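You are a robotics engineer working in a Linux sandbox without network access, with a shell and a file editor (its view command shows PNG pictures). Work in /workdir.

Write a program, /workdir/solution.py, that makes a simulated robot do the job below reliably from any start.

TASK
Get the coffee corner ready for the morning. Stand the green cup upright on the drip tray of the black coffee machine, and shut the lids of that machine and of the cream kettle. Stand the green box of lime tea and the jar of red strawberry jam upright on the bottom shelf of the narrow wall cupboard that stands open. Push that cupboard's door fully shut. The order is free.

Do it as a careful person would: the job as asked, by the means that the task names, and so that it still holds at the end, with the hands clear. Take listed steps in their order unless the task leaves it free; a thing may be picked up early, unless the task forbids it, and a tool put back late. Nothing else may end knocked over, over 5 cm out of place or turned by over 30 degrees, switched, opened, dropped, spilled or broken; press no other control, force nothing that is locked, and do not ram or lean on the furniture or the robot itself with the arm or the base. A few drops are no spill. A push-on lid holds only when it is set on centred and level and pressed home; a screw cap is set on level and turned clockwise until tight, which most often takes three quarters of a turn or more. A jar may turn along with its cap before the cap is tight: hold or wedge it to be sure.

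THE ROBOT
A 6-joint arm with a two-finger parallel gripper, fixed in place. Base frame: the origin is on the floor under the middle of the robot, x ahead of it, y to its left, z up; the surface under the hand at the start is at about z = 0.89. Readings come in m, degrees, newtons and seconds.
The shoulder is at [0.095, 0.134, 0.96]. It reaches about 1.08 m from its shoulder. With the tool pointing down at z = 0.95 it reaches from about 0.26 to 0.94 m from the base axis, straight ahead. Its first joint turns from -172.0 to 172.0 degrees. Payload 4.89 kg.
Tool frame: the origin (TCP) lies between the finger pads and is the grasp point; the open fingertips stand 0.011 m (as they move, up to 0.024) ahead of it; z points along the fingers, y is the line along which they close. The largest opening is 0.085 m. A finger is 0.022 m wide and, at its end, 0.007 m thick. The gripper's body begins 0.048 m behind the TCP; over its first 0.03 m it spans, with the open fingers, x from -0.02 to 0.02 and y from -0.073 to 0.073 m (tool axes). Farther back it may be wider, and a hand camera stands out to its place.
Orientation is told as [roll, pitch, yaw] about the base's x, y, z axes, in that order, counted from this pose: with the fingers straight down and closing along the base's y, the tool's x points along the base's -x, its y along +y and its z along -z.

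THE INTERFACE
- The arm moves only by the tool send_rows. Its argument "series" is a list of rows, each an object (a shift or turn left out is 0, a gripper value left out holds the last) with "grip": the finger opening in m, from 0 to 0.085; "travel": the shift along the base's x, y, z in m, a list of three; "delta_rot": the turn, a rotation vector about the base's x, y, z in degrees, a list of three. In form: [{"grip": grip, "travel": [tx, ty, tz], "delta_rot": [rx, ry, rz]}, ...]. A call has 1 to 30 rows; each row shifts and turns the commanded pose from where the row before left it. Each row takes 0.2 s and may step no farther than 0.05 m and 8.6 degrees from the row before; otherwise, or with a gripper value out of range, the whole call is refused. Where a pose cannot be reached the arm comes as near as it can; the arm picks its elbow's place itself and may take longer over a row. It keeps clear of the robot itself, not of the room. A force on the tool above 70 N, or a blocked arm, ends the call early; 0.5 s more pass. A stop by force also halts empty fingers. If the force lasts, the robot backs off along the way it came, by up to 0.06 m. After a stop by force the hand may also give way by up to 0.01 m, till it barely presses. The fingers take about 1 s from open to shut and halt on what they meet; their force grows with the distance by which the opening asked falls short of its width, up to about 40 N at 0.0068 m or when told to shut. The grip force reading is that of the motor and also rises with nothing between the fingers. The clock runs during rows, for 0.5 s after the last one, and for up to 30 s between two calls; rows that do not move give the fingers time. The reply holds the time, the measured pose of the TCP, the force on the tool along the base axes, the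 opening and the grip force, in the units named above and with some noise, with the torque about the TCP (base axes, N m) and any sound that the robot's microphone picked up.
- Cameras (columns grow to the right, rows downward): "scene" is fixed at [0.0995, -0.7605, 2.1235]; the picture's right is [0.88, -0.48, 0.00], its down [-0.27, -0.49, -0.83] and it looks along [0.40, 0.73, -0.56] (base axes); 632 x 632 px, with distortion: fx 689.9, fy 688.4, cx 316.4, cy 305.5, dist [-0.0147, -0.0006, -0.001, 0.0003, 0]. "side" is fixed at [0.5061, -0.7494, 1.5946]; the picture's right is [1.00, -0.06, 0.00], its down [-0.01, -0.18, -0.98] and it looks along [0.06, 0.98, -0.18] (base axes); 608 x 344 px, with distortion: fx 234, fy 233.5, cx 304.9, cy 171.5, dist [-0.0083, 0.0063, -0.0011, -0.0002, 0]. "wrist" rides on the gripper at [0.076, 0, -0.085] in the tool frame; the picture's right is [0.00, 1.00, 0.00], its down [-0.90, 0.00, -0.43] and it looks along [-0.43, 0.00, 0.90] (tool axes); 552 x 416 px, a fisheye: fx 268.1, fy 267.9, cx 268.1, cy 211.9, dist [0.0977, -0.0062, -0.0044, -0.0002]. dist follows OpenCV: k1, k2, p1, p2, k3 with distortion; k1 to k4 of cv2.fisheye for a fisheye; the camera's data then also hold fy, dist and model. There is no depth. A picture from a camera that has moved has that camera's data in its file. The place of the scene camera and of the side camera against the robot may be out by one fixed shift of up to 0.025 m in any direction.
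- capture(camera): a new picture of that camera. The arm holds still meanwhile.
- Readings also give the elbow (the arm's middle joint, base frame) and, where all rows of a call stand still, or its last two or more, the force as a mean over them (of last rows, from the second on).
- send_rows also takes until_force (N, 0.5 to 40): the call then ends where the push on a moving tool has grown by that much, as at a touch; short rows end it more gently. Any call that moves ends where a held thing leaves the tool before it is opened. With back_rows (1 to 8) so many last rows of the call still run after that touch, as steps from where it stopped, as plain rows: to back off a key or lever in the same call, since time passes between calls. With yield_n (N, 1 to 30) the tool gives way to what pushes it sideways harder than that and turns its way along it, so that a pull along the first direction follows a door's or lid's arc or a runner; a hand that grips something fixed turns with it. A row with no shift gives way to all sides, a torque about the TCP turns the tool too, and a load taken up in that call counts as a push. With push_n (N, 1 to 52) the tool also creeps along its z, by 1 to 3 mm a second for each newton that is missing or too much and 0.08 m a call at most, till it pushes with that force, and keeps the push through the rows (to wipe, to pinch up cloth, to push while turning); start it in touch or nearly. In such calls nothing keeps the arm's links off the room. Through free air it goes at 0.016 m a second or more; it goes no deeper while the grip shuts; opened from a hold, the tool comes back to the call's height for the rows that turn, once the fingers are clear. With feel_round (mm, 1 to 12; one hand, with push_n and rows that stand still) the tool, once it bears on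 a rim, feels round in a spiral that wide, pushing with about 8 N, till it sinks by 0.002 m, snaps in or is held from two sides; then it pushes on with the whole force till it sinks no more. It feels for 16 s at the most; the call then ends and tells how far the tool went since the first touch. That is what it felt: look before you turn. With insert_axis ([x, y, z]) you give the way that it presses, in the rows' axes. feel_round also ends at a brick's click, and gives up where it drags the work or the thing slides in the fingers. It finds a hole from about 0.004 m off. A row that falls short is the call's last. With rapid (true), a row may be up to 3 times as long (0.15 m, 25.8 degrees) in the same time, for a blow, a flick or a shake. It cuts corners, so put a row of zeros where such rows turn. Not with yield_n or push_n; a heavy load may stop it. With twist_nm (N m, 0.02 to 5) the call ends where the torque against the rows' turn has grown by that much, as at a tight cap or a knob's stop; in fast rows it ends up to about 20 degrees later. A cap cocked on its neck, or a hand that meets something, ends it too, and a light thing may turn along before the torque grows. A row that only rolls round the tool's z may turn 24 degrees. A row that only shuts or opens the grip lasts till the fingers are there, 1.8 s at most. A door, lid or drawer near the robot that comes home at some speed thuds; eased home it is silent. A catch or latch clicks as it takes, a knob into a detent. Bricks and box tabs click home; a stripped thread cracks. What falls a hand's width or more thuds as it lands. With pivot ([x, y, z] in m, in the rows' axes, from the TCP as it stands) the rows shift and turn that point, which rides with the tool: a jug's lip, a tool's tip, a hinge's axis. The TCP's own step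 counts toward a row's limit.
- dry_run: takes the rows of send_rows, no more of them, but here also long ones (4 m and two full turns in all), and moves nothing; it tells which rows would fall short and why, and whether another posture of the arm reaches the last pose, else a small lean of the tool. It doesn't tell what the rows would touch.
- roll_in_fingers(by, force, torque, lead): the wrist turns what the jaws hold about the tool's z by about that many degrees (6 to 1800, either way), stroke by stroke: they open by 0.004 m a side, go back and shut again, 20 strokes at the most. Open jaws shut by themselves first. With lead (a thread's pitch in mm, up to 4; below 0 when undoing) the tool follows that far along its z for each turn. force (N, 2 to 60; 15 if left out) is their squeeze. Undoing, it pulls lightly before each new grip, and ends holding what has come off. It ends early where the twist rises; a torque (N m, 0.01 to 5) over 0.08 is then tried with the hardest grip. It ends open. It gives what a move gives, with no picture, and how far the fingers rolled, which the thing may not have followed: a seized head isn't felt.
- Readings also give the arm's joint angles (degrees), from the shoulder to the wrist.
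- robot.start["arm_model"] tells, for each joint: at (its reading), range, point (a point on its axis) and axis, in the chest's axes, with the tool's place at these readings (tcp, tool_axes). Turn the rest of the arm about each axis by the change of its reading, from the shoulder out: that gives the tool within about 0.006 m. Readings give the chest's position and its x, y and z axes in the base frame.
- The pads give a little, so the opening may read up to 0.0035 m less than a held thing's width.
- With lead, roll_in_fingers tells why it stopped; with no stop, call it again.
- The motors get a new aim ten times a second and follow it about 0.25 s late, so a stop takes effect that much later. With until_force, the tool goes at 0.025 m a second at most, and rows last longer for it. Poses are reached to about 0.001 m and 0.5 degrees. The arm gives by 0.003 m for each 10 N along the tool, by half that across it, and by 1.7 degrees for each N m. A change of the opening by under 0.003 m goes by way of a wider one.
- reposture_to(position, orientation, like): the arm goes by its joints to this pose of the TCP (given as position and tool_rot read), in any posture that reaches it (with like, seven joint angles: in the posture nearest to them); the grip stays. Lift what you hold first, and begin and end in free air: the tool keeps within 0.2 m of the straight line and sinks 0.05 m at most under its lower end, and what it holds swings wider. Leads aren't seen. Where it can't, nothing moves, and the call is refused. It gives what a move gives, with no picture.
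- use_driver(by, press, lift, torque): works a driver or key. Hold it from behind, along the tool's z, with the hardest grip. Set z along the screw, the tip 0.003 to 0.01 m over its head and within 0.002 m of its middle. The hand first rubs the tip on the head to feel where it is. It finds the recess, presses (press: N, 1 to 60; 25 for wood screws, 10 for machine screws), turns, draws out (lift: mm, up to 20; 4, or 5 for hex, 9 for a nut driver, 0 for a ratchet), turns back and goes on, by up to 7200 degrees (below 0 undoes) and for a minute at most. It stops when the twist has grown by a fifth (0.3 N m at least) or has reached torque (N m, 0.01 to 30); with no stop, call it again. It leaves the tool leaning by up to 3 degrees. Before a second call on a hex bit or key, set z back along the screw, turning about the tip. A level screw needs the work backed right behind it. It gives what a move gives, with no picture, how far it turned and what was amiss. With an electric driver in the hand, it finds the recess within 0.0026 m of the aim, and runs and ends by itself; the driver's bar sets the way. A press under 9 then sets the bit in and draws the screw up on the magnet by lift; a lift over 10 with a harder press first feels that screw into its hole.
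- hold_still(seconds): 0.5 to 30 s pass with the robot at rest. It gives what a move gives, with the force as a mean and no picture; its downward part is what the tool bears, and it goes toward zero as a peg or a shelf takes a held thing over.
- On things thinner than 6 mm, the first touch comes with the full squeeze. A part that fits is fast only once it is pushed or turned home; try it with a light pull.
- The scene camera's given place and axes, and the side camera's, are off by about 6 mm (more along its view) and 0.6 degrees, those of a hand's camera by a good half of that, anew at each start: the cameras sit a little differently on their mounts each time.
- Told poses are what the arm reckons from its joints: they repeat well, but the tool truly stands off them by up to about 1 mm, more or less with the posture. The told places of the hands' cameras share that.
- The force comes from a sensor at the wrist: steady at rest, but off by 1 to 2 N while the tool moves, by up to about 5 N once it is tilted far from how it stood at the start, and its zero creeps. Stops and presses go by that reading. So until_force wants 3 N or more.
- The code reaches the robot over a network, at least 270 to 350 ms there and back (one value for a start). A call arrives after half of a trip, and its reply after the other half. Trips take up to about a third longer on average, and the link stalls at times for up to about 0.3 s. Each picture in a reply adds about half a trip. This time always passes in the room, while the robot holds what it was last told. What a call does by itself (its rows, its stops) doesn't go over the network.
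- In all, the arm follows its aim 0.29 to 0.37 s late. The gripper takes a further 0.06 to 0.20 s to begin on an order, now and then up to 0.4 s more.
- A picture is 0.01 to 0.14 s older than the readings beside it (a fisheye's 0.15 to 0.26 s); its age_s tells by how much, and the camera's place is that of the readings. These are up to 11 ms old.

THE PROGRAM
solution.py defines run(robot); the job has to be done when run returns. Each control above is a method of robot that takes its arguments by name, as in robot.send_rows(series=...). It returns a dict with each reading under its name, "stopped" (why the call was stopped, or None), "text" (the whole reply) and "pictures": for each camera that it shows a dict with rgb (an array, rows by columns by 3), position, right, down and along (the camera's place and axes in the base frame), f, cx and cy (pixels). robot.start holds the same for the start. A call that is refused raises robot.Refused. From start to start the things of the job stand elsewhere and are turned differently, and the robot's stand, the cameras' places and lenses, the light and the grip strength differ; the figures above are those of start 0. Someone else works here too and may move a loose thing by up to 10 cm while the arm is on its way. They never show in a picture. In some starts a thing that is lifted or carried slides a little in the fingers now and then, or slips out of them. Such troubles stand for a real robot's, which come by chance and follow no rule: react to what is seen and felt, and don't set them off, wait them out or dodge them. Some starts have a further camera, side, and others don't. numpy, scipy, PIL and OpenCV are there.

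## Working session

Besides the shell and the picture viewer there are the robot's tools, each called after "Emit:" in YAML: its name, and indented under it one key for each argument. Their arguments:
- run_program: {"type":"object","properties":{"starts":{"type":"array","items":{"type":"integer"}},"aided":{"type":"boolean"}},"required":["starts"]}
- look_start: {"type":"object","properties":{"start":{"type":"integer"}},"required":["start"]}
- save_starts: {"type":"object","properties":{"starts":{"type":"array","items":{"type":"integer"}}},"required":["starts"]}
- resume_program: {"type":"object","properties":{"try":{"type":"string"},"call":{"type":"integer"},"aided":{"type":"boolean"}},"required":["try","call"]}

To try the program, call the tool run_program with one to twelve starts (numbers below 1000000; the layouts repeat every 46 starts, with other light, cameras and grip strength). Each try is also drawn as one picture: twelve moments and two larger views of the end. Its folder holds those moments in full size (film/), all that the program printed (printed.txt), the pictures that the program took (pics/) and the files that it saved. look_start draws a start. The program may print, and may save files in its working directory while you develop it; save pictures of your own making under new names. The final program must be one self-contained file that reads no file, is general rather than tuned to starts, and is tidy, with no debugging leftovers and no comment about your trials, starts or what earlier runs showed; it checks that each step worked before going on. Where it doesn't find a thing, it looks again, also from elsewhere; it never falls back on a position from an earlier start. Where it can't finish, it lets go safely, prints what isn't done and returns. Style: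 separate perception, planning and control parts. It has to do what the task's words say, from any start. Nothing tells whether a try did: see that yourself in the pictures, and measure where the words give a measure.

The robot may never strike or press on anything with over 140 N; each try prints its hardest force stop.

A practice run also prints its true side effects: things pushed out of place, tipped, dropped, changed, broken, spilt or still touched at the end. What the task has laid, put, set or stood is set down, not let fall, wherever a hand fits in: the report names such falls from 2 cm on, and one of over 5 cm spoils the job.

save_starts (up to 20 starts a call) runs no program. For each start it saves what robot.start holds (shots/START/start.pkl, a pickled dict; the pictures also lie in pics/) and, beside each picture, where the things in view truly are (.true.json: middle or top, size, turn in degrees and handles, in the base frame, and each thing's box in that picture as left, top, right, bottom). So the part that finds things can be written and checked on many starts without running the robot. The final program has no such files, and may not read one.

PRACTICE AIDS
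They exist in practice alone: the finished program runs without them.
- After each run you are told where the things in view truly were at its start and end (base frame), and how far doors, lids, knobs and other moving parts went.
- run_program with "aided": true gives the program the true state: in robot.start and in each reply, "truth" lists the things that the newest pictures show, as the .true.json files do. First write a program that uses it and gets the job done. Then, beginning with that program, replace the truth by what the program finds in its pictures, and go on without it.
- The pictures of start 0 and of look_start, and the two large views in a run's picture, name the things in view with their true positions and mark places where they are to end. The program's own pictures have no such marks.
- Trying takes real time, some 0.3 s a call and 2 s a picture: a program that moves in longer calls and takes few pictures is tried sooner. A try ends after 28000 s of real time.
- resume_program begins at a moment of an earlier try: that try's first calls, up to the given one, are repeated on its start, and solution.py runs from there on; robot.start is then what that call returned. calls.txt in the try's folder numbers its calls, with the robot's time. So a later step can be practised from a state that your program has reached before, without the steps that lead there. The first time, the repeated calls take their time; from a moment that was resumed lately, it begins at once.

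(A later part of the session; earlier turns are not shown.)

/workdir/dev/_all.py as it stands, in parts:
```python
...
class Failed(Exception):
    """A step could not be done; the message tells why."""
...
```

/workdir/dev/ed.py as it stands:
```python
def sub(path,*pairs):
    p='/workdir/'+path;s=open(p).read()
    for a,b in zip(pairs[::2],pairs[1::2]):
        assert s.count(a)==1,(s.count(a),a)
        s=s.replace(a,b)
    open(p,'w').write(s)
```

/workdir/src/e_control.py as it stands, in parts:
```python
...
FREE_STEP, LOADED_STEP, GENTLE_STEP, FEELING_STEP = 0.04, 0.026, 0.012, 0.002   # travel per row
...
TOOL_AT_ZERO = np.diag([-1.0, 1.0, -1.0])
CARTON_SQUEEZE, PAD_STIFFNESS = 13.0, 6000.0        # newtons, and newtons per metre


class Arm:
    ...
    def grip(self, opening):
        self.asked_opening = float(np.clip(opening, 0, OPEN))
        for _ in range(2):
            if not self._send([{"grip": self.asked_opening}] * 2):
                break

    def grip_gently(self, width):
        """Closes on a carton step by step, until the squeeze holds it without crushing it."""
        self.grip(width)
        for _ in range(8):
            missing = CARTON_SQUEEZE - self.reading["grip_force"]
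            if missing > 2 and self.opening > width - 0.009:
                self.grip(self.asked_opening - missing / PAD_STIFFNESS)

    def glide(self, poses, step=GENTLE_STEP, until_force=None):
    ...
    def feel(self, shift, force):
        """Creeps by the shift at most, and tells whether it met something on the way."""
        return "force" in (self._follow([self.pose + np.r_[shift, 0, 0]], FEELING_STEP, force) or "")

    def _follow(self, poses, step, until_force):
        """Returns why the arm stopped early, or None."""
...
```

```bash
cd /workdir; cat src/f_job.py; cat dev/griptest.py; cat dev/build.sh
```

```text
# ======================================================================================
# The job
# ======================================================================================

APPROACH = ((0.13, 0.07), (0.10, 0.03), (STAND_OFF, 0), (0.04, 0))     # back and up from a grasp, for each look
MOST_MOVES, MOST_STROKES, SHUT_ANGLE = 9, 5, 4


@contextmanager
def attempt(what):
    """Reports a failed step and lets the job go on."""
    try:
        yield
    except Failed as failure:
        print(f"Could not {what}: {failure}.")


class Job:
    """Looks, plans and moves in turn, and checks what each step has brought about."""

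    def __init__(self, robot):
        self.arm = Arm(robot)
        self.eyes = Eyes(robot, self.arm)
        self.scene = None
        self.lost = set(KINDS)          # things whose place is not known for sure
        self.pressed = set()            # flaps that were felt to be against their stop
        self.held = self.hold = None    # the thing in the hand, and its frame in the tool frame
        self.moves = dict.fromkeys(KINDS, 0)

    def do(self):
        self.survey()
        for _ in range(3):
            self.shut(BREWER_LID, AT_APPLIANCES)
            self.shut(KETTLE_LID, AT_APPLIANCES)
            self.bring_things_home()
            self.inspect(AT_APPLIANCES, BREWER_LID, KETTLE_LID)
            self.inspect(AT_SHELF)
            if not self.undone(flaps=(BREWER_LID, KETTLE_LID)):
                break
        self.shut(DOOR, AT_DOOR)

    def is_placed(self, kind):
        return kind not in self.lost and kind is not self.held and is_home(self.scene, kind)

    def is_shut(self, flap):
        return flap in self.pressed and self.scene.angles[flap] <= SHUT_ANGLE

    def undone(self, flaps=FLAPS):
        return ([f"the {kind.name} is not in its place" for kind in KINDS if not self.is_placed(kind)]
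                + [f"the {flap.name} is not shut" for flap in flaps if not self.is_shut(flap)])

    # ---- Getting about ---------------------------------------------------------------

    def space(self):
        load = self.hold(self.held.hull) if self.held else np.zeros((0, 3))
        return Space(self.scene.solids(without=self.held), self.arm.opening, load)

    def go(self, pose):
        self.arm.travel(self.space().route(self.arm.pose, pose), LOADED_STEP if self.held else FREE_STEP)

    def retreat(self):
        with attempt("back off"):
            self.arm.glide([plan_retreat(self.space(), self.arm.pose)], until_force=15)

    # ---- Looking ---------------------------------------------------------------------

    def view_from(self, look):
        self.arm.travel(plan_look(self.space(), self.scene.kitchen, look, self.arm.pose), FREE_STEP)
        return self.eyes.hand_view()

    def get_bearings(self):
        for _ in range(3):
            with attempt("get the bearings"):
                view = self.eyes.hand_view()
                return find_kitchen([view], find_kitchen_roughly([view] + self.eyes.room_views()))
            self.arm.glide([self.arm.pose + (-0.02, 0, 0.02, 15, 0)])
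        raise Failed("the kitchen was not found")

    def survey(self):
        """Finds the fixtures, with further looks while one is missing, and then the loose things."""
        self.scene, views = Scene(self.get_bearings()), []
        for look in SURVEY + SEARCH:
            with attempt("survey the fixtures"):
                views.append(self.view_from(look))
                if len(views) >= len(SURVEY):
                    self.scene, self.eyes.skew = find_fixtures(self.scene.kitchen, views)
                    break
        else:
            raise Failed("the fixtures were not all found")
        for view in views[:2]:
            self.notice(view.corrected(self.eyes.skew))

    def notice(self, view, expected=None):
        """Takes in the places of the things that are lost or ought to show. Those that don't show are lost."""
        for kind in [kind for kind in KINDS if kind is not self.held]:
            if kind in self.lost or kind is expected or share_in_sight(self.scene, kind, view) > 0.85:
                if kind is expected or not (self.is_placed(kind) and still_shows(self.scene, kind, view)):
                    self.note(kind, find_thing(self.scene, kind, view, kind in self.lost))

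    def note(self, kind, frame):
        """It takes two views to be sure that a thing has fallen over."""
        if frame is None or frame.tilt > self.scene.things.get(kind, Frame()).tilt + 45:
            self.lost.add(kind)
        else:
            self.lost.discard(kind)
        if frame:
            self.scene.things[kind] = frame

    def inspect(self, look, *flaps):
        with attempt("take a look"):
            view = self.view_from(look)
            self.notice(view)
            self.scene.angles.update({flap: find_angle(self.scene, flap, [view]) for flap in flaps})

    def search(self, kinds):
        """Looks from one side after another until none of these things is lost."""
        for look in SEARCH:
            if self.lost.intersection(kinds):
                self.inspect(look)

    def has_slid(self, shift, swing):
        """Whether the held thing has moved in the fingers by more than this; if so, its new hold is noted."""
        if not self.is_holding():
            raise Failed(f"the {self.held.name} is not in the fingers")
        hold = find_held(self.held, self.eyes.hand_view(), self.arm.frame, self.hold) or self.hold
        middle = self.held.body.frame.origin
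        if norm(hold(middle) - self.hold(middle)) < shift and (self.hold.inverse() @ hold).tilt < swing:
            return False
        self.hold = hold
        return True

    # ---- Moving things ---------------------------------------------------------------

    def bring_things_home(self):
        while kinds := [kind for kind in KINDS if not self.is_placed(kind) and self.moves[kind] < MOST_MOVES]:
            self.inspect(OVERVIEWS[len(self.scene.failed_grasps) % len(OVERVIEWS)])
            self.search(kinds)
            plan = plan_next_move(self.scene, [kind for kind in kinds if not (kind in self.lost or self.is_placed(kind))])
            for kind in [plan.kind] if plan else kinds:
                self.moves[kind] += 1 if plan else 3
            if plan:
                self.move(plan)

    def is_holding(self):
        return self.held is not None and self.arm.holds(grasp_width(self.held, self.hold))

    def move(self, plan):
        """Carries out a transfer. If the thing can't go to its spot, it goes back on the counter."""
        with attempt(f"pick up the {plan.kind.name}"):
            self.pick_up(plan)
        for spots in [[plan.spot]] * 2 + [counter_spots(self.scene, plan.grasp[:3])] * 3:
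            if self.is_holding():
                with attempt(f"set down the {plan.kind.name}"):
                    return self.set_down(spots)
        self.scene.failed_grasps.append(plan.grasp)
        if self.is_holding():
            self.lower_onto(COUNTER_Z)
        elif self.held:
            self.lost.add(self.held)
            self.let_go(COUNTER_Z)
        self.retreat()

    def approach(self, plan):
        """Nears the grasp step by step with an eye on the thing. Returns the plan as corrected."""
        for back, up in APPROACH:
            pose, before = shifted(plan.grasp, back, up), self.scene.things[plan.kind]
            if back < STAND_OFF:
                self.arm.glide([pose], until_force=6)
            elif up == 0 or self.space().room(pose) > FAIR_ROOM:
                self.go(pose)
            else:
                continue
            self.notice(self.eyes.hand_view(), expected=plan.kind)
            plan = plan.kind not in self.lost and follow(self.scene, plan, before, 0.015 + up)
            if not plan:
                raise Failed("things are not where they were")
        self.arm.glide([plan.grasp], until_force=6)
        return plan

    def pick_up(self, plan):
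        kind, grasp = plan.kind, self.approach(plan).grasp
        self.held, self.hold = kind, tool_frame(grasp).inverse() @ self.scene.things[kind]
        if kind is BOX:
            self.arm.grip_gently(grasp_width(kind, self.hold))
        else:
            self.arm.grip(0)
        if not self.is_holding():
            raise Failed("the fingers did not close on it")
        self.arm.glide([shifted(grasp, up=LIFT)])
        if self.has_slid(0.012, 10):
            self.lower_onto(self.scene.things[kind](kind.hull)[:, 2].min())
            self.arm.glide([shifted(self.arm.pose, back=STAND_OFF)], until_force=8)
            raise Failed("it slid in the fingers")

    def line_up(self, spots):
        """Carries the held thing to just before the roomiest of the spots. Returns that spot."""
        for _ in range(3):
            spot, heading, room = best_set_down(self.scene, self.held, self.hold, spots)
            if room < 0:
                raise Failed("there is no room for the hand")
            self.go(way_in(set_down_pose(self.hold, spot.point, heading), spot)[0])
            if not self.has_slid(0.007, 5):
                return spot
        raise Failed("it keeps sliding")

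    def set_down(self, spots):
        kind, spot = self.held, self.line_up(spots)
        for _ in range(2):
            self.arm.glide(way_in(set_down_pose(self.hold, spot.point, self.arm.pose[3]), spot)[1:], until_force=8)
            if not self.has_slid(0.007, 5):
                break
        self.lower_onto(spot.point[2])
        self.arm.glide(way_out(self.arm.pose, spot)[1:])
        self.notice(self.eyes.hand_view(), expected=kind)

    def lower_onto(self, level):
        """Lowers the held thing until the surface at this level bears it, and lets go."""
        for _ in range(5):
            before = self.arm.pose[2]
            gap = (self.arm.frame @ self.hold)(self.held.hull)[:, 2].min() - level
            met = self.arm.feel(-(max(gap, 0) + 0.009) * Z, 3.5)
            if met and not 0.003 < before - self.arm.pose[2] < gap - 0.005:
                return self.let_go(level)
        raise Failed("nothing bears it")

    def let_go(self, level):
        self.scene.things[self.held] = settled(self.held, self.arm.frame @ self.hold, level)
        self.held = self.hold = None
        self.arm.grip(OPEN)

    # ---- Shutting flaps --------------------------------------------------------------

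    def shut(self, flap, look):
        for _ in range(MOST_STROKES):
            if not self.is_shut(flap):
                with attempt(f"push the {flap.name}"):
                    self.push(flap)
                self.inspect(look, flap)

    def push(self, flap):
        stroke, way = plan_stroke(self.scene, flap)
        outward = self.scene.flap_frame(flap, stroke.angles[1]).axes[:, 1]
        self.arm.grip(stroke.opening)
        self.go(way[0])
        self.arm.glide(way[1:2], until_force=8)
        self.arm.glide(way[2:], until_force=12)
        self.scene.angles[flap] = stroke.angles[1]
        if stroke.angles[1] == 0 and self.arm.feel(-0.025 * outward, 10):
            self.pressed.add(flap)
        clear = way[-1] + np.r_[0.012 * outward, 0, 0]
        self.arm.travel([way[-1], clear, shifted(clear, back=0.05)], GENTLE_STEP)
        self.arm.grip(OPEN)


def run(robot):
    job = Job(robot)
    with attempt("go on"):
        job.do()
    undone = job.undone()
    print(f"Not done: {'; '.join(undone)}." if undone else "The coffee corner is ready.")
import numpy as np
from scipy.spatial.transform import Rotation as R
def run(robot):
    rng=np.random.default_rng(SEED)
    def grip(g): return robot.send_rows(series=[{'grip':float(g)}]*2)
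    def box(r): t=[t for t in r['truth'] if t['name']=='lime tea box'][0];return np.array(t['centre']),t['yaw']
    r=grip(0.085);c0,y0=box(robot.capture(camera='wrist'));p0=np.array(r['position']);R0=R.from_euler('xyz',r['tool_rot'],degrees=True);first=[];ends=[];steps=[]
    for k in range(N):
        c,y=box(r);turn=R.from_euler('z',y-y0,degrees=True)
        p=c+turn.apply(p0-c0)+np.clip(rng.normal(0,0.002,3)-0.5*(c-c0),-0.004,0.004)*(1,1,0.3);rot=R.from_euler('z',0.6*(y-y0)+rng.normal(0,1.3),degrees=True)*R0
        robot.send_rows(series=[{'travel':list(p-r['position']),'delta_rot':list((rot*R.from_euler('xyz',r['tool_rot'],degrees=True).inv()).as_rotvec(degrees=True))},{'travel':[0,0,0]}])
        g=FIRST;out=[]
        while len(out)<9:
            r=grip(g);out.append((r['opening'],r['grip_force']))
            if 'crack' in r['text'] or (r['opening']<0.0568 and r['grip_force']<8): print('CRACK at',k,out,r['stopped']);k=-1;break
            if r['grip_force']>=11: break
            g-=(13-r['grip_force'])/6000
        if k<0: break
        first.append(out[0][1]);ends.append(out[-1][1]);steps.append(len(out));r=grip(0.085)
    if first: print('n',len(first),'first',np.percentile(first,[0,5,50,95,100]),'end',np.percentile(ends,[0,5,50,95,100]),'steps',np.mean(steps))
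cd /workdir; cat src/*.py > solution.py; [ "$1" = spy ] && cat dev/spy.py ${@:2} >> solution.py; python3 -c "import ast;ast.parse(open('/workdir/solution.py').read())"; wc -l solution.py
```

```bash
cd /workdir; cat src/a_head.py; grep -n "def grasp_width" -A8 src/d_plan.py; grep -n "BOX" src/*.py | head -30; cat dev/ed.py
```

```text
"""Gets the coffee corner ready: cup on the drip tray, both lids shut, tea and jam
on the cupboard's bottom shelf, cupboard door shut.

Parts, in order: geometry, shapes, perception, planning, control, the job.
Lengths are in metres and angles in degrees, in the base frame unless a frame is named.
"""
import copy
import itertools
from contextlib import contextmanager
from dataclasses import dataclass, field, replace

import cv2
import numpy as np
from scipy.optimize import minimize
from scipy.spatial.transform import Rotation


class Failed(Exception):
    """A step could not be done; the message tells why."""


# ======================================================================================
# Geometry
# ======================================================================================

X, Y, Z = np.eye(3)


def turn(axis, degrees):
    return Rotation.from_rotvec(np.radians(degrees) * np.asarray(axis, float)).as_matrix()


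def wrap(degrees, period=360.0):
    return (degrees + period / 2) % period - period / 2


def norm(v):
    return np.linalg.norm(v, axis=-1)


def unit(v):
    return v / (norm(v)[..., None] + 1e-12)


def dot(a, b):
    return np.sum(a * b, axis=-1)


def bearing(v):
    return np.degrees(np.arctan2(v[..., 1], v[..., 0]))


def grid(*values):
    """All combinations of the given values, one to a row."""
    return np.array(list(itertools.product(*values)), float)


class Frame:
    """A rigid placement. Calling it takes points from this frame to its parent."""

    def __init__(self, origin=(0, 0, 0), axes=np.eye(3)):
        self.origin, self.axes = np.array(origin, float), np.array(axes, float)

    @staticmethod
    def level(x, y, z, yaw):
        return Frame((x, y, z), turn(Z, yaw))

    def __call__(self, points):
        return np.asarray(points, float) @ self.axes.T + self.origin

    def __matmul__(self, other):
        return Frame(self(other.origin), self.axes @ other.axes)

    def local(self, points):
        return (np.asarray(points, float) - self.origin) @ self.axes

    def inverse(self):
        return Frame(-self.origin @ self.axes, self.axes.T)

    @property
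    def yaw(self):
        return bearing(self.axes[:, 0])

    @property
    def tilt(self):
        return np.degrees(np.arccos(np.clip(self.axes[2, 2], -1, 1)))


@dataclass
class Solid:
    """A block whose upright edges are rounded; rounded all the way it is a cylinder."""
    frame: Frame
    half: np.ndarray
    rounding: float = 0.0

    def placed(self, frame):
        return Solid(frame @ self.frame, self.half, self.rounding)

    def distance(self, points):
        q = np.abs(self.frame.local(points)) - self.half
        x, y, z = q[..., 0] + self.rounding, q[..., 1] + self.rounding, q[..., 2]
        return self._corner(self._corner(x, y) - self.rounding, z)

    @staticmethod
    def _corner(a, b):
        return np.where((a > 0) & (b > 0), np.sqrt(a * a + b * b), np.maximum(a, b))


def block(xs, ys, zs, rounding=0.0):
    spans = np.array([xs, ys, zs], float)
    return Solid(Frame(spans.mean(1)), np.ptp(spans, axis=1) / 2, rounding)


def post(x, y, radius, zs):
    return block((x - radius, x + radius), (y - radius, y + radius), zs, radius)


def placed(solids, frame):
    return [solid.placed(frame) for solid in solids]


def ring(radius, z, count, x=0.0, y=0.0):
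    a = np.linspace(0, 2 * np.pi, count, endpoint=False)
    return np.c_[x + radius * np.cos(a), y + radius * np.sin(a), np.full(count, z)]


# A pose of the tool is (x, y, z, heading, pitch): the fingers point along the heading, dip
# below the horizontal by the pitch, and always close along a level line.

def tool_axes(poses):
    heading, pitch = np.radians(poses[..., 3]), np.radians(poses[..., 4])
    ahead = np.stack([np.cos(heading), np.sin(heading), 0 * heading], -1)
    cos, sin = np.cos(pitch)[..., None], np.sin(pitch)[..., None]
    return np.stack([-sin * ahead - cos * Z, np.cross(Z, ahead), cos * ahead - sin * Z], -1)


def tool_frame(pose):
    return Frame(pose[:3], tool_axes(pose))


def pose_with(tool_point, at, heading, pitch):
    """The pose that brings a point given in the tool frame to a place."""
    pose = np.r_[at, heading, pitch].astype(float)
    pose[:3] -= tool_axes(pose) @ tool_point
    return pose


def shifted(pose, back=0.0, up=0.0, away=0.0):
    """The pose drawn back along the fingers, raised, and drawn away on the level."""
    axes = tool_axes(pose)
    return pose + np.r_[-back * axes[:, 2] + up * Z - away * np.cross(axes[:, 1], Z), 0, 0]


165:def grasp_width(kind, hold):
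166-    """The width between the jaws of a thing whose frame in the tool frame is `hold`."""
167-    return 2 * kind.body.rounding if kind.round else 2 * kind.body.half[np.argmax(np.abs(hold.axes[1]))]
168-
169-
170-def standing_grasp(kind, frame, heading, pitch):
171-    """Jaws on the flanks, as deep as the palm allows."""
172-    cos, sin = np.cos(np.radians(pitch)), np.sin(np.radians(pitch))
173-    if kind.round:
src/b_shapes.py:140:BOX = Kind("tea box", block((-0.04, 0.04), (-0.03, 0.03), (0, 0.12)))
src/b_shapes.py:141:KINDS = (BOX, JAR, CUP)
src/c3_models.py:58:    BOX: Outline([
src/c4_locate.py:84:LEAST_MERIT = {BOX: 0.33, JAR: 0.29, CUP: 0.25}
src/c4_locate.py:119:    twins = [frame] + [frame @ Frame(BOX.height * Z, turn(X, 180))] * int(frame.tilt > 45)
src/c4_locate.py:166:    return nearest_twin(match.frame, last) if kind is BOX and last else match.frame
src/d_plan.py:143:SIDE_PITCHES = {BOX: (18, 21, 24, 27, 30), JAR: (21, 23, 25, 27, 30), CUP: (30, 35, 40, 45)}
src/d_plan.py:145:SYMMETRY = {BOX: 180, JAR: 30, CUP: 360}       # a turn after which the thing stands as before
src/d_plan.py:276:    first = not any(is_home(scene, other) for other in (BOX, JAR) if other is not kind)
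src/f_job.py:183:        if kind is BOX:
def sub(path,*pairs):
    p='/workdir/'+path;s=open(p).read()
    for a,b in zip(pairs[::2],pairs[1::2]):
        assert s.count(a)==1,(s.count(a),a)
        s=s.replace(a,b)
    open(p,'w').write(s)
```

```bash
cd /workdir/dev; python3 - <<'E'
from ed import sub
sub('src/e_control.py','''CARTON_SQUEEZE, PAD_STIFFNESS = 13.0, 6000.0        # newtons, and newtons per metre
''','''CARTON_SQUEEZE, PAD_STIFFNESS = 13.0, 6000.0        # newtons, and newtons per metre
CARTON_BITE = 0.0033                                # by how much the first opening falls short of the width
''','''        """Closes on a carton step by step, until the squeeze holds it without crushing it."""
        self.grip(width)
        for _ in range(8):
            missing = CARTON_SQUEEZE - self.reading["grip_force"]
            if missing > 2 and self.opening > width - 0.009:
                self.grip(self.asked_opening - missing / PAD_STIFFNESS)
''','''        """Closes on a carton, afresh if need be, until the squeeze holds it without crushing it."""
        opening = width - CARTON_BITE
        for _ in range(5):
            self.grip(OPEN)
            self.grip(opening)
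            missing = CARTON_SQUEEZE - self.reading["grip_force"]
            if abs(missing) < 3 or self.opening < width - 0.009:
                break
            opening -= np.clip(missing / PAD_STIFFNESS, -0.0003, 0.001)
''','''        return "force" in (self._follow([self.pose + np.r_[shift, 0, 0]], FEELING_STEP, force) or "")
''','''        stopped = self._follow([self.pose + np.r_[shift, 0, 0]], FEELING_STEP, force)
        if stopped and "force" not in stopped:
            raise Failed(stopped)
        return bool(stopped)
''')
E
cd /workdir; grep -rhoE "stopped[^,]{0,200}" runs/*/calls.log 2>/dev/null | sed -E 's/[0-9.]+/N/g' | sort | uniq -c | sort -rn | head -20; head -c 1500 runs/012_start167/calls.log; cat dev/spy.py; cat dev/digest.sh
```

```text
    291 stopped in row N: the force on the tool changed by as much as was asked 
     10 stopped in row N: the arm was blocked (forearm on something outside) ['the forearm leant on something
      7 stopped in row N: the held thing left the tool 
      3 stopped in row N: the force on the tool changed by as much as was asked ['hardest press of base
      1 stopped in row N: the held thing left the tool; the commanded pose is now the measured oneN
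      1 stopped in row N: the force on the tool changed by as much as was asked ['the forearm leant on something
  #1 capture wrist survey>survey>get_bearings
  #2 capture scene survey>survey>get_bearings>room_views
  #3 capture side survey>survey>get_bearings>room_views
  #4 18.9 survey>survey 14r K=[-0.27  -0.318  1.174] h90 p58 F=[0.2, 0.9, 2.0] o=0.0853 g=0.1  
  #5 capture wrist survey>survey
  #6 22.8 survey>survey 10r K=[-0.273 -0.181  1.19 ] h85 p80 F=[0.1, -0.3, 1.2] o=0.0853 g=0.0  
  #7 capture wrist survey>survey
  #8 26.8 survey>survey 12r K=[-0.2   -0.18   1.264] h90 p35 F=[-0.3, 0.3, 2.3] o=0.0853 g=0.1  
  #9 capture wrist survey>survey
  #10 31.9 survey>survey 18r K=[-0.448 -0.059  1.265] h35 p30 F=[1.6, -1.8, 1.4] o=0.0853 g=0.0  
  #11 capture wrist survey>survey
  #12 35.4 survey>survey 9r K=[-0.347 -0.162  1.196] h16 p31 F=[2.0, -1.0, 1.0] o=0.0853 g=0.1  
  #13 39.0 survey>survey 13r K=[-0.392 -0.212  1.383] h40 p-15 F=[2.3, -1.2, 0.9] o=0.0853 g=0.0  
  #14 capture wrist survey>survey
   NOTICE box [-0.169 -0.254  0.89 ] y158 e1/-0d | jar [-0.322 -0.264  0.89 ] y45 e2 | cup [-0.411 -0.149  0.89 ] y-87 e2/0d 9.0s
   NOTICE box [-0.168 -0.254  0.89 ] y158 e1/0d | jar [-0.321 -0.263  0.89 ] y45 e1 | cup [-0.411 -0.148  0.89 ] y-87 e1/0d 2.7s
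SURVEY [0.8609 0.0154 0.    ] -44.91 brewer [-0.3003  0.0228  0.    ] -6.3 kettle [-0.0952  0.1437  0.    ] -10.2 [76, 74, 91] mount 0.78 [[0.861, 0.016, 1.481]]
  #15 70.5 shut>push>grip 2r K=[-0.385 -0.215  1.383] h40 p-15 F=[3.0, -0.6, 1.0] o=0.0 g=23.5  
  #16 74.9 shut>push>go 15r K=[-0.22   0.088  1.384] h95 p-6 F=[0.5, 1.8

import pickle,sys,time
SPYNAMES={'coffee cup':CUP,'jam jar':JAR,'lime tea box':BOX}
SPYFLAPS={'coffee brewer lid':BREWER_LID,'kettle lid':KETTLE_LID,'narrow wall cupboard door':DOOR}
def _fr(f): return None if f is None else (f.origin,f.axes)
class Spy:
    def __init__(s,r):
        s.r=r;s.start=r.start;s.Refused=r.Refused;s.n=0;s.last=r.start;s.f=open('log.pkl','wb');s.t=open('calls.log','w');s.seen={};s.job=None;s.truth={}
    def keep(s,r,tag):
        j=s.job;sc=j.scene
        state=dict(mount=_fr(j.eyes.mount.frame@j.eyes.skew),lost=[k.name for k in j.lost],held=j.held and j.held.name,hold=_fr(j.hold))
        if sc: state.update(kitchen=_fr(sc.kitchen),brewer=_fr(sc.brewer),kettle=_fr(sc.kettle),angles={f.name:a for f,a in sc.angles.items()},things={k.name:_fr(f) for k,f in sc.things.items()})
        for cam,p in r['pictures'].items():
            p=dict(p);p['rgb']=None
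            pickle.dump(dict(n=s.n,tag=tag,cam=cam,pic=p,truth=r.get('truth'),state=state,reading={k:v for k,v in s.last.items() if k not in('pictures','truth')}),s.f);s.f.flush()
    def say(s,*a): print(*a,file=s.t,flush=True)
    def __getattr__(s,name):
        def call(**kw):
            r=getattr(s.r,name)(**kw);s.n+=1
            f=sys._getframe(1);names=[]
            while f and f.f_code.co_name not in('run','do'): names.append(f.f_code.co_name);f=f.f_back
            where='>'.join(n for n in names[::-1] if n[0]!='_' and n not in('bring_things_home','move','hand_view','travel','glide','view_from'))
            if name!='capture':
                s.last=r
                extra=[l for l in r['text'].split('\n') if l.split(':')[0] not in ('clock','position','tool_rot','wrist_force','moment','opening','grip_force','joint angles','elbow','chest position','chest axes','mean force',"joints allow a turn about the tool's z of") and not l.startswith('stopped')]
                a=Arm(s);a.reading=r;K=s.job.scene.kitchen if s.job.scene else Frame()
                s.say(f"  #{s.n} {r['clock']} {where} {len(kw.get('series',[]))}r K={K.local(r['position']).round(3)} h{wrap(a.pose[3]-K.yaw):.0f} p{a.pose[4]:.0f} F={r['wrist_force']} o={r['opening']} g={r['grip_force']} {('STOP '+r['stopped'].split(';')[0]) if r['stopped'] else ''} {extra or ''}")
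            else:
                s.keep(r,where);s.say(f"  #{s.n} capture {kw['camera']} {where}")
            s.truth={t['name']:t for t in r.get('truth') or []}
            for t in s.truth.values():
                if t['name'] in SPYNAMES:
                    a=Arm(s);a.reading=s.last;c=np.array(t['centre']);rel=a.frame.local(c)
                    if t['name'] in s.seen and norm(c-s.seen[t['name']][0])>0.004 and norm(rel-s.seen[t['name']][1])>0.004:
                        s.say('     TRUTH',t['name'],'moved',(c-s.seen[t['name']][0]).round(3),'in hand',rel.round(3),'was',s.seen[t['name']][1].round(3),'tilt',t['tilt'],'foot',t['foot_top_z'][0])
                    s.seen[t['name']]=c,rel
            return r
        return call
    def err(s,k,f):
        t=[t for n,t in s.truth.items() if SPYNAMES.get(n) is k]
        if not t or f is None: return ''
        t=t[0];d=f((0.0195*(k is CUP),0,k.height/2))-t['centre']
        return f" e{norm(d)*1000:.0f}"+('' if k is JAR else f"/{wrap(f.yaw-t['yaw'],180 if k is BOX else 360):.0f}d")+(' BIGERR' if norm(d)>0.012 else '')
_Job=Job
class Job(_Job):
    def __init__(j,robot): super().__init__(robot);robot.job=j;j.spy=robot
    def notice(j,view,expected=None):
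        t=time.process_time();super().notice(view,expected);K=j.scene.kitchen
        j.spy.say('   NOTICE',' | '.join(k.name[-3:]+('?' if k in j.lost else '')+(f" {K.local(f.origin).round(3)} y{wrap(f.yaw-K.yaw):.0f}{' LYING' if f.tilt>20 else ''}"+j.spy.err(k,f) if (f:=j.scene.things.get(k)) else '') for k in KINDS),f'{time.process_time()-t:.1f}s')
    def has_slid(j,*a):
        h=j.hold;r=super().has_slid(*a)
        j.spy.say('   HOLD',j.held.name,'SLID' if r else '',(j.hold.origin-h.origin).round(3),round((h.inverse()@j.hold).tilt,1),j.spy.err(j.held,j.arm.frame@j.hold));return r
    def inspect(j,look,*flaps):
        super().inspect(look,*flaps)
        for f in flaps: j.spy.say('   ANGLE',f.name,j.scene.angles[f],[t['now'] for n,t in j.spy.truth.items() if SPYFLAPS.get(n) is f])
    def survey(j):
        super().survey();sc=j.scene;K=sc.kitchen
        j.spy.say('SURVEY',K.origin.round(4),round(K.yaw,2),'brewer',K.local(sc.brewer.origin).round(4),round(sc.brewer.yaw-K.yaw,1),'kettle',K.local(sc.kettle.origin).round(4),round(sc.kettle.yaw-K.yaw,1),[int(a) for a in sc.angles.values()],'mount',round(j.eyes.mount.score,2),[t['pivot'] for n,t in j.spy.truth.items() if n=='narrow wall cupboard door'])
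    def move(j,p):
        K=j.scene.kitchen;j.spy.say('PLAN',p.kind.name,f'h{wrap(p.grasp[3]-K.yaw):.0f} p{p.grasp[4]:.0f}',K.local(p.spot.point).round(3),f'room {p.room*1000:.0f} cpu {time.process_time():.0f}');return super().move(p)
_run=run
def run(robot):
    global print
    np.set_printoptions(suppress=True,linewidth=200);spy=Spy(robot)
    import builtins
    def print(*a,**k):
        builtins.print(*a,**k)
        if 'file' not in k: spy.say('PRINT',*a)
    _run(spy);spy.say('cpu',round(time.process_time()))
for r in "$@"; do echo "== $r"; grep -h "^PLAN\|^PRINT\|^SURVEY\|SLID\|TRUTH\|ANGLE\|^cpu\|heard: [^c]\|STOP" $r/calls.log | grep -v "feel.*STOP.*as much as\|ANGLE.* 0 \[-\?0.0\]\|ANGLE.* 2[1-4] \[22" | cut -c1-190; echo "bigerr $(grep -c BIGERR $r/calls.log) lost $(grep -c 'NOTICE.*?' $r/calls.log)"; done
```

```bash
cd /workdir; python3 - <<'E'
s=open('dev/griptest.py').read()
s=s.replace("""            if r['grip_force']>=11: break
            g-=(13-r['grip_force'])/6000
""","""            m=13-r['grip_force']
            if abs(m)<3 or len(out)==5: break
            g-=np.clip(m/6000,-0.0003,0.001);r=grip(0.085)
""")
open('dev/griptest2.py','w').write(s)
E
(echo "SEED,N,FIRST=1,80,0.0567"; cat dev/griptest2.py) > solution.py; tail -12 solution.py
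```

```text
        p=c+turn.apply(p0-c0)+np.clip(rng.normal(0,0.002,3)-0.5*(c-c0),-0.004,0.004)*(1,1,0.3);rot=R.from_euler('z',0.6*(y-y0)+rng.normal(0,1.3),degrees=True)*R0
        robot.send_rows(series=[{'travel':list(p-r['position']),'delta_rot':list((rot*R.from_euler('xyz',r['tool_rot'],degrees=True).inv()).as_rotvec(degrees=True))},{'travel':[0,0,0]}])
        g=FIRST;out=[]
        while len(out)<9:
            r=grip(g);out.append((r['opening'],r['grip_force']))
            if 'crack' in r['text'] or (r['opening']<0.0568 and r['grip_force']<8): print('CRACK at',k,out,r['stopped']);k=-1;break
            m=13-r['grip_force']
            if abs(m)<3 or len(out)==5: break
            g-=np.clip(m/6000,-0.0003,0.001);r=grip(0.085)
        if k<0: break
        first.append(out[0][1]);ends.append(out[-1][1]);steps.append(len(out));r=grip(0.085)
    if first: print('n',len(first),'first',np.percentile(first,[0,5,50,95,100]),'end',np.percentile(ends,[0,5,50,95,100]),'steps',np.mean(steps))
```

Emit:
resume_program:
  try: "012_start154"
  call: 93
  aided: true

```text
start 154: the program ran to its end; ended at 759 s after 244 calls; force stops 0; side effects: none; picture: runs/023_start154/film.png
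truly, at the start (base frame, m): coffee brewer lid middle [0.731, 0.361, 1.251], turned to 75.0 degrees (shut 0.0, open 80.0); kettle lid middle [0.826, 0.195, 1.161], turned to 75.0 degrees (shut 0.0, open 82.0); jam jar middle [0.564, 0.175, 0.937], turned 133.0 degrees; lime tea box middle [0.711, 0.004, 0.95], turned 84.0 degrees; coffee cup middle [0.417, 0.343, 0.929], turned -107.0 degrees; coffee brewer cup tray top [0.63, 0.28, 0.912], turned -51.0 degrees; narrow wall cupboard door middle [0.679, -0.083, 1.828], turned to 90.0 degrees (shut 0.0, open 95.0); coffee brewer cup button middle [0.636, 0.251, 1.13], slid to -0.0 (shut 0.0, open 0.002); coffee brewer power button middle [0.603, 0.292, 1.13], slid to -0.0 (shut 0.0, open 0.002); coffee brewer middle [0.701, 0.338, 1.031], turned -51.0 degrees
truly, at the end (base frame, m): coffee brewer lid middle [0.675, 0.317, 1.192], turned to -0.0 degrees (shut 0.0, open 80.0); kettle lid middle [0.861, 0.22, 1.105], turned to -0.0 degrees (shut 0.0, open 82.0); lime tea box middle [0.708, 0.004, 0.95], turned 85.0 degrees; coffee cup middle [0.646, 0.273, 0.951], turned -18.0 degrees; coffee brewer cup tray top [0.63, 0.28, 0.912], turned -51.0 degrees; narrow wall cupboard door middle [0.679, -0.083, 1.828], turned to 90.0 degrees (shut 0.0, open 95.0); kettle middle [0.837, 0.204, 1.004], turned -145.0 degrees; kettle switch middle [0.762, 0.27, 0.928], turned to 0.0 degrees (shut 0.0, open 14.0); kettle base middle [0.863, 0.222, 0.901], turned -145.0 degrees; coffee brewer middle [0.701, 0.338, 1.031], turned -51.0 degrees; oven mode dial middle [0.722, -0.243, 0.704], turned to 0.0 degrees (shut 0.0, open 270.0); kettle base cord middle [0.96, 0.274, 0.947]; brewer water tank middle [0.778, 0.4, 1.012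], turned -51.0 degrees; kettle base plug middle [1.001, 0.315, 1.135], turned -45.0 degrees
truly, parts that move: coffee brewer lid turns from 0 (shut) to 80 (open) degrees: 75 at the start, -0 to 75 on the way, -0 at the end; kettle lid turns from 0 (shut) to 82 (open) degrees: 75 at the start, -0 to 75 on the way, -0 at the end; narrow wall cupboard door turns from 0 (shut) to 95 (open) degrees: 90 at the start, 90 to 90 on the way, 90 at the end; coffee brewer cup button slides from 0 (shut) to 2 (open) mm: -0 at the start, -0 to -0 on the way, -0 at the end; coffee brewer power button slides from 0 (shut) to 2 (open) mm: -0 at the start, -0 to -0 on the way, -0 at the end; kettle switch turns from 0 (shut) to 14 (open) degrees: 0 at the start, 0 to 0 on the way, 0 at the end; oven mode dial turns from 0 (shut) to 270 (open) degrees: 0 at the start, 0 to 0 on the way, 0 at the end
n 80 first [10.1   11.88  13.1   14.305 17.7  ] end [10.1   11.88  13.1   14.305 15.9  ] steps 1.0125
```

Emit:
resume_program:
  try: "012_start171"
  call: 47
  aided: true

```text
start 171: the program ran to its end; ended at 662 s after 260 calls; force stops 0; side effects: none; picture: runs/024_start171/film.png
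truly, at the start (base frame, m): coffee brewer lid middle [0.731, 0.361, 1.251], turned to 75.0 degrees (shut 0.0, open 80.0); kettle lid middle [0.826, 0.195, 1.161], turned to 75.0 degrees (shut 0.0, open 82.0); jam jar middle [0.735, 0.055, 0.937], turned -35.0 degrees; narrow wall cupboard bottom shelf top [0.812, 0.317, 1.497], turned -45.0 degrees; lime tea box middle [0.511, 0.154, 0.95], turned 90.0 degrees; coffee cup middle [0.433, 0.233, 0.929], turned 59.0 degrees; coffee brewer cup tray top [0.63, 0.28, 0.912], turned -51.0 degrees; narrow wall cupboard door middle [0.679, -0.083, 1.828], turned to 90.0 degrees (shut 0.0, open 95.0); coffee brewer cup button middle [0.636, 0.251, 1.13], slid to -0.0 (shut 0.0, open 0.002); coffee brewer power button middle [0.603, 0.292, 1.13], slid to -0.0 (shut 0.0, open 0.002); coffee brewer middle [0.701, 0.338, 1.031], turned -51.0 degrees
truly, at the end (base frame, m): coffee brewer lid middle [0.675, 0.317, 1.192], turned to -0.0 degrees (shut 0.0, open 80.0); kettle lid middle [0.861, 0.22, 1.105], turned to -0.0 degrees (shut 0.0, open 82.0); jam jar middle [0.735, 0.055, 0.937], turned -35.0 degrees; narrow wall cupboard bottom shelf top [0.812, 0.317, 1.497], turned -45.0 degrees; lime tea box middle [0.505, 0.23, 0.95], turned 94.0 degrees; coffee cup middle [0.428, 0.234, 0.929], turned 54.0 degrees; coffee brewer cup tray top [0.63, 0.28, 0.912], turned -51.0 degrees; narrow wall cupboard door middle [0.679, -0.083, 1.828], turned to 90.0 degrees (shut 0.0, open 95.0); coffee brewer power button middle [0.603, 0.292, 1.13], slid to -0.0 (shut 0.0, open 0.002); coffee brewer cup button middle [0.636, 0.251, 1.13], slid to -0.0 (shut 0.0, open 0.002); coffee brewer middle [0.701, 0.338, 1.031], turned -51.0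 degrees; kettle switch middle [0.762, 0.27, 0.928], turned to 0.0 degrees (shut 0.0, open 14.0); dishwasher start button middle [0.314, 0.177, 0.771], slid to -0.0 (shut 0.0, open 0.002); brewer water tank middle [0.778, 0.4, 1.012], turned -51.0 degrees; kettle middle [0.837, 0.204, 1.004], turned -145.0 degrees; kettle base middle [0.863, 0.222, 0.901], turned -145.0 degrees
truly, parts that move: coffee brewer lid turns from 0 (shut) to 80 (open) degrees: 75 at the start, -0 to 75 on the way, -0 at the end; kettle lid turns from 0 (shut) to 82 (open) degrees: 75 at the start, -0 to 75 on the way, -0 at the end; narrow wall cupboard door turns from 0 (shut) to 95 (open) degrees: 90 at the start, 90 to 90 on the way, 90 at the end; coffee brewer cup button slides from 0 (shut) to 2 (open) mm: -0 at the start, -0 to -0 on the way, -0 at the end; coffee brewer power button slides from 0 (shut) to 2 (open) mm: -0 at the start, -0 to -0 on the way, -0 at the end; dishwasher start button slides from 0 (shut) to 2 (open) mm: -0 at the start, -0 to -0 on the way, -0 at the end; kettle switch turns from 0 (shut) to 14 (open) degrees: 0 at the start, 0 to 0 on the way, 0 at the end
n 80 first [ 9.6   10.095 10.9   14.295 19.5  ] end [10.1   10.195 11.    14.01  15.1  ] steps 1.1125
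```

Emit:
resume_program:
  try: "008_start48"
  call: 92
  aided: true

```text
start 48: the program ran to its end; ended at 844 s after 316 calls; force stops 0; side effects: none; picture: runs/025_start48/film.png
truly, at the start (base frame, m): coffee brewer lid middle [0.731, 0.291, 1.251], turned to 75.0 degrees (shut 0.0, open 80.0); kettle lid middle [0.826, 0.125, 1.161], turned to 75.0 degrees (shut 0.0, open 82.0); jam jar middle [0.536, -0.058, 0.937], turned 30.0 degrees; narrow wall cupboard bottom shelf top [0.813, 0.247, 1.497], turned -45.0 degrees; lime tea box middle [0.708, -0.05, 0.95], turned -94.0 degrees; coffee cup middle [0.408, 0.044, 0.929], turned -155.0 degrees; coffee brewer cup tray top [0.63, 0.209, 0.912], turned -51.0 degrees; narrow wall cupboard door middle [0.679, -0.154, 1.828], turned to 90.0 degrees (shut 0.0, open 95.0); coffee brewer power button middle [0.603, 0.221, 1.13], slid to -0.0 (shut 0.0, open 0.002); coffee brewer cup button middle [0.636, 0.181, 1.13], slid to -0.0 (shut 0.0, open 0.002); coffee brewer middle [0.702, 0.267, 1.031], turned -51.0 degrees; brewer water tank middle [0.778, 0.329, 1.012], turned -51.0 degrees; kettle switch middle [0.763, 0.199, 0.928], turned to 0.0 degrees (shut 0.0, open 14.0); kettle middle [0.838, 0.134, 1.004], turned -145.0 degrees; coffee brewer plug middle [0.937, 0.308, 1.135], turned -45.0 degrees
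truly, at the end (base frame, m): coffee brewer lid middle [0.731, 0.291, 1.251], turned to 75.0 degrees (shut 0.0, open 80.0); kettle lid middle [0.861, 0.149, 1.105], turned to -0.0 degrees (shut 0.0, open 82.0); jam jar middle [0.786, 0.154, 1.544], turned 45.0 degrees; lime tea box middle [0.708, -0.05, 0.95], turned -93.0 degrees; coffee cup middle [0.642, 0.202, 0.951], turned -25.0 degrees; coffee brewer cup tray top [0.63, 0.209, 0.912], turned -51.0 degrees; narrow wall cupboard door middle [0.679, -0.154, 1.828], turned to 90.0 degrees (shut 0.0, open 95.0); kettle middle [0.838, 0.134, 1.004], turned -145.0 degrees; kettle switch middle [0.763, 0.199, 0.928], turned to 0.0 degrees (shut 0.0, open 14.0); kettle base middle [0.863, 0.152, 0.901], turned -145.0 degrees; coffee brewer cup button middle [0.636, 0.181, 1.13], slid to -0.0 (shut 0.0, open 0.002); coffee brewer middle [0.702, 0.267, 1.031], turned -51.0 degrees; coffee brewer power button middle [0.603, 0.221, 1.13], slid to -0.0 (shut 0.0, open 0.002); kettle base cord middle [0.961, 0.204, 0.947]; brewer water tank middle [0.778, 0.329, 1.012], turned -51.0 degrees; coffee brewer cord middle [0.886, 0.293, 0.947]
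truly, parts that move: coffee brewer lid turns from 0 (shut) to 80 (open) degrees: 75 at the start, 75 to 75 on the way, 75 at the end; kettle lid turns from 0 (shut) to 82 (open) degrees: 75 at the start, -0 to 75 on the way, -0 at the end; narrow wall cupboard door turns from 0 (shut) to 95 (open) degrees: 90 at the start, 90 to 90 on the way, 90 at the end; coffee brewer power button slides from 0 (shut) to 2 (open) mm: -0 at the start, -0 to -0 on the way, -0 at the end; coffee brewer cup button slides from 0 (shut) to 2 (open) mm: -0 at the start, -0 to -0 on the way, -0 at the end; kettle switch turns from 0 (shut) to 14 (open) degrees: 0 at the start, 0 to 0 on the way, 0 at the end; dishwasher start button slides from 0 (shut) to 2 (open) mm: -0 at the start, -0 to -0 on the way, -0 at the end; bottle cupboard door turns from 0 (shut) to 95 (open) degrees: 0 at the start, 0 to 0 on the way, 0 at the end
n 80 first [ 7.7    8.595 10.3   12.81  15.8  ] end [10.2 10.3 11.3 14.  15.8] steps 1.4625
```

Emit:
resume_program:
  try: "010_start95"
  call: 47
  aided: true

```text
start 95: the program ran to its end; ended at 1272 s after 546 calls; force stops 0; side effects: none; picture: runs/026_start95/film.png
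truly, at the start (base frame, m): coffee brewer lid middle [0.311, 0.722, 1.251], turned to 75.0 degrees (shut 0.0, open 80.0); kettle lid middle [0.496, 0.672, 1.161], turned to 75.0 degrees (shut 0.0, open 82.0); jam jar middle [0.446, 0.454, 0.937], turned 176.0 degrees; narrow wall cupboard bottom shelf top [0.4, 0.749, 1.497], turned 0.0 degrees; lime tea box middle [0.512, 0.3, 0.95], turned -164.0 degrees; coffee cup middle [0.23, 0.413, 0.929], turned -52.0 degrees; coffee brewer cup tray top [0.297, 0.593, 0.912], turned -6.0 degrees; narrow wall cupboard door middle [0.589, 0.372, 1.828], turned to 90.0 degrees (shut 0.0, open 95.0)
truly, at the end (base frame, m): coffee brewer lid middle [0.304, 0.651, 1.192], turned to -0.0 degrees (shut 0.0, open 80.0); kettle lid middle [0.503, 0.714, 1.105], turned to -0.0 degrees (shut 0.0, open 82.0); jam jar middle [0.446, 0.454, 0.937], turned 176.0 degrees; narrow wall cupboard bottom shelf top [0.4, 0.749, 1.497], turned 0.0 degrees; lime tea box middle [0.585, 0.304, 0.95], turned -160.0 degrees; coffee cup middle [0.23, 0.413, 0.929], turned -52.0 degrees; narrow wall cupboard door middle [0.589, 0.372, 1.828], turned to 90.0 degrees (shut 0.0, open 95.0); oven mode dial middle [0.732, 0.289, 0.704], turned to 0.0 degrees (shut 0.0, open 270.0); kettle middle [0.498, 0.687, 1.004], turned -100.0 degrees; kettle base middle [0.503, 0.718, 0.901], turned -100.0 degrees
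truly, parts that move: coffee brewer lid turns from 0 (shut) to 80 (open) degrees: 75 at the start, -0 to 75 on the way, -0 at the end; kettle lid turns from 0 (shut) to 82 (open) degrees: 75 at the start, -0 to 75 on the way, -0 at the end; narrow wall cupboard door turns from 0 (shut) to 95 (open) degrees: 90 at the start, 90 to 90 on the way, 90 at the end; dishwasher start button slides from 0 (shut) to 2 (open) mm: -0 at the start, -0 to -0 on the way, -0 at the end; kettle switch turns from 0 (shut) to 14 (open) degrees: 0 at the start, 0 to 0 on the way, 0 at the end; oven mode dial turns from 0 (shut) to 270 (open) degrees: 0 at the start, 0 to 0 on the way, 0 at the end
n 80 first [ 6.1   6.4   8.1  10.04 13.7 ] end [10.1   10.195 11.8   12.3   13.7  ] steps 2.9
```

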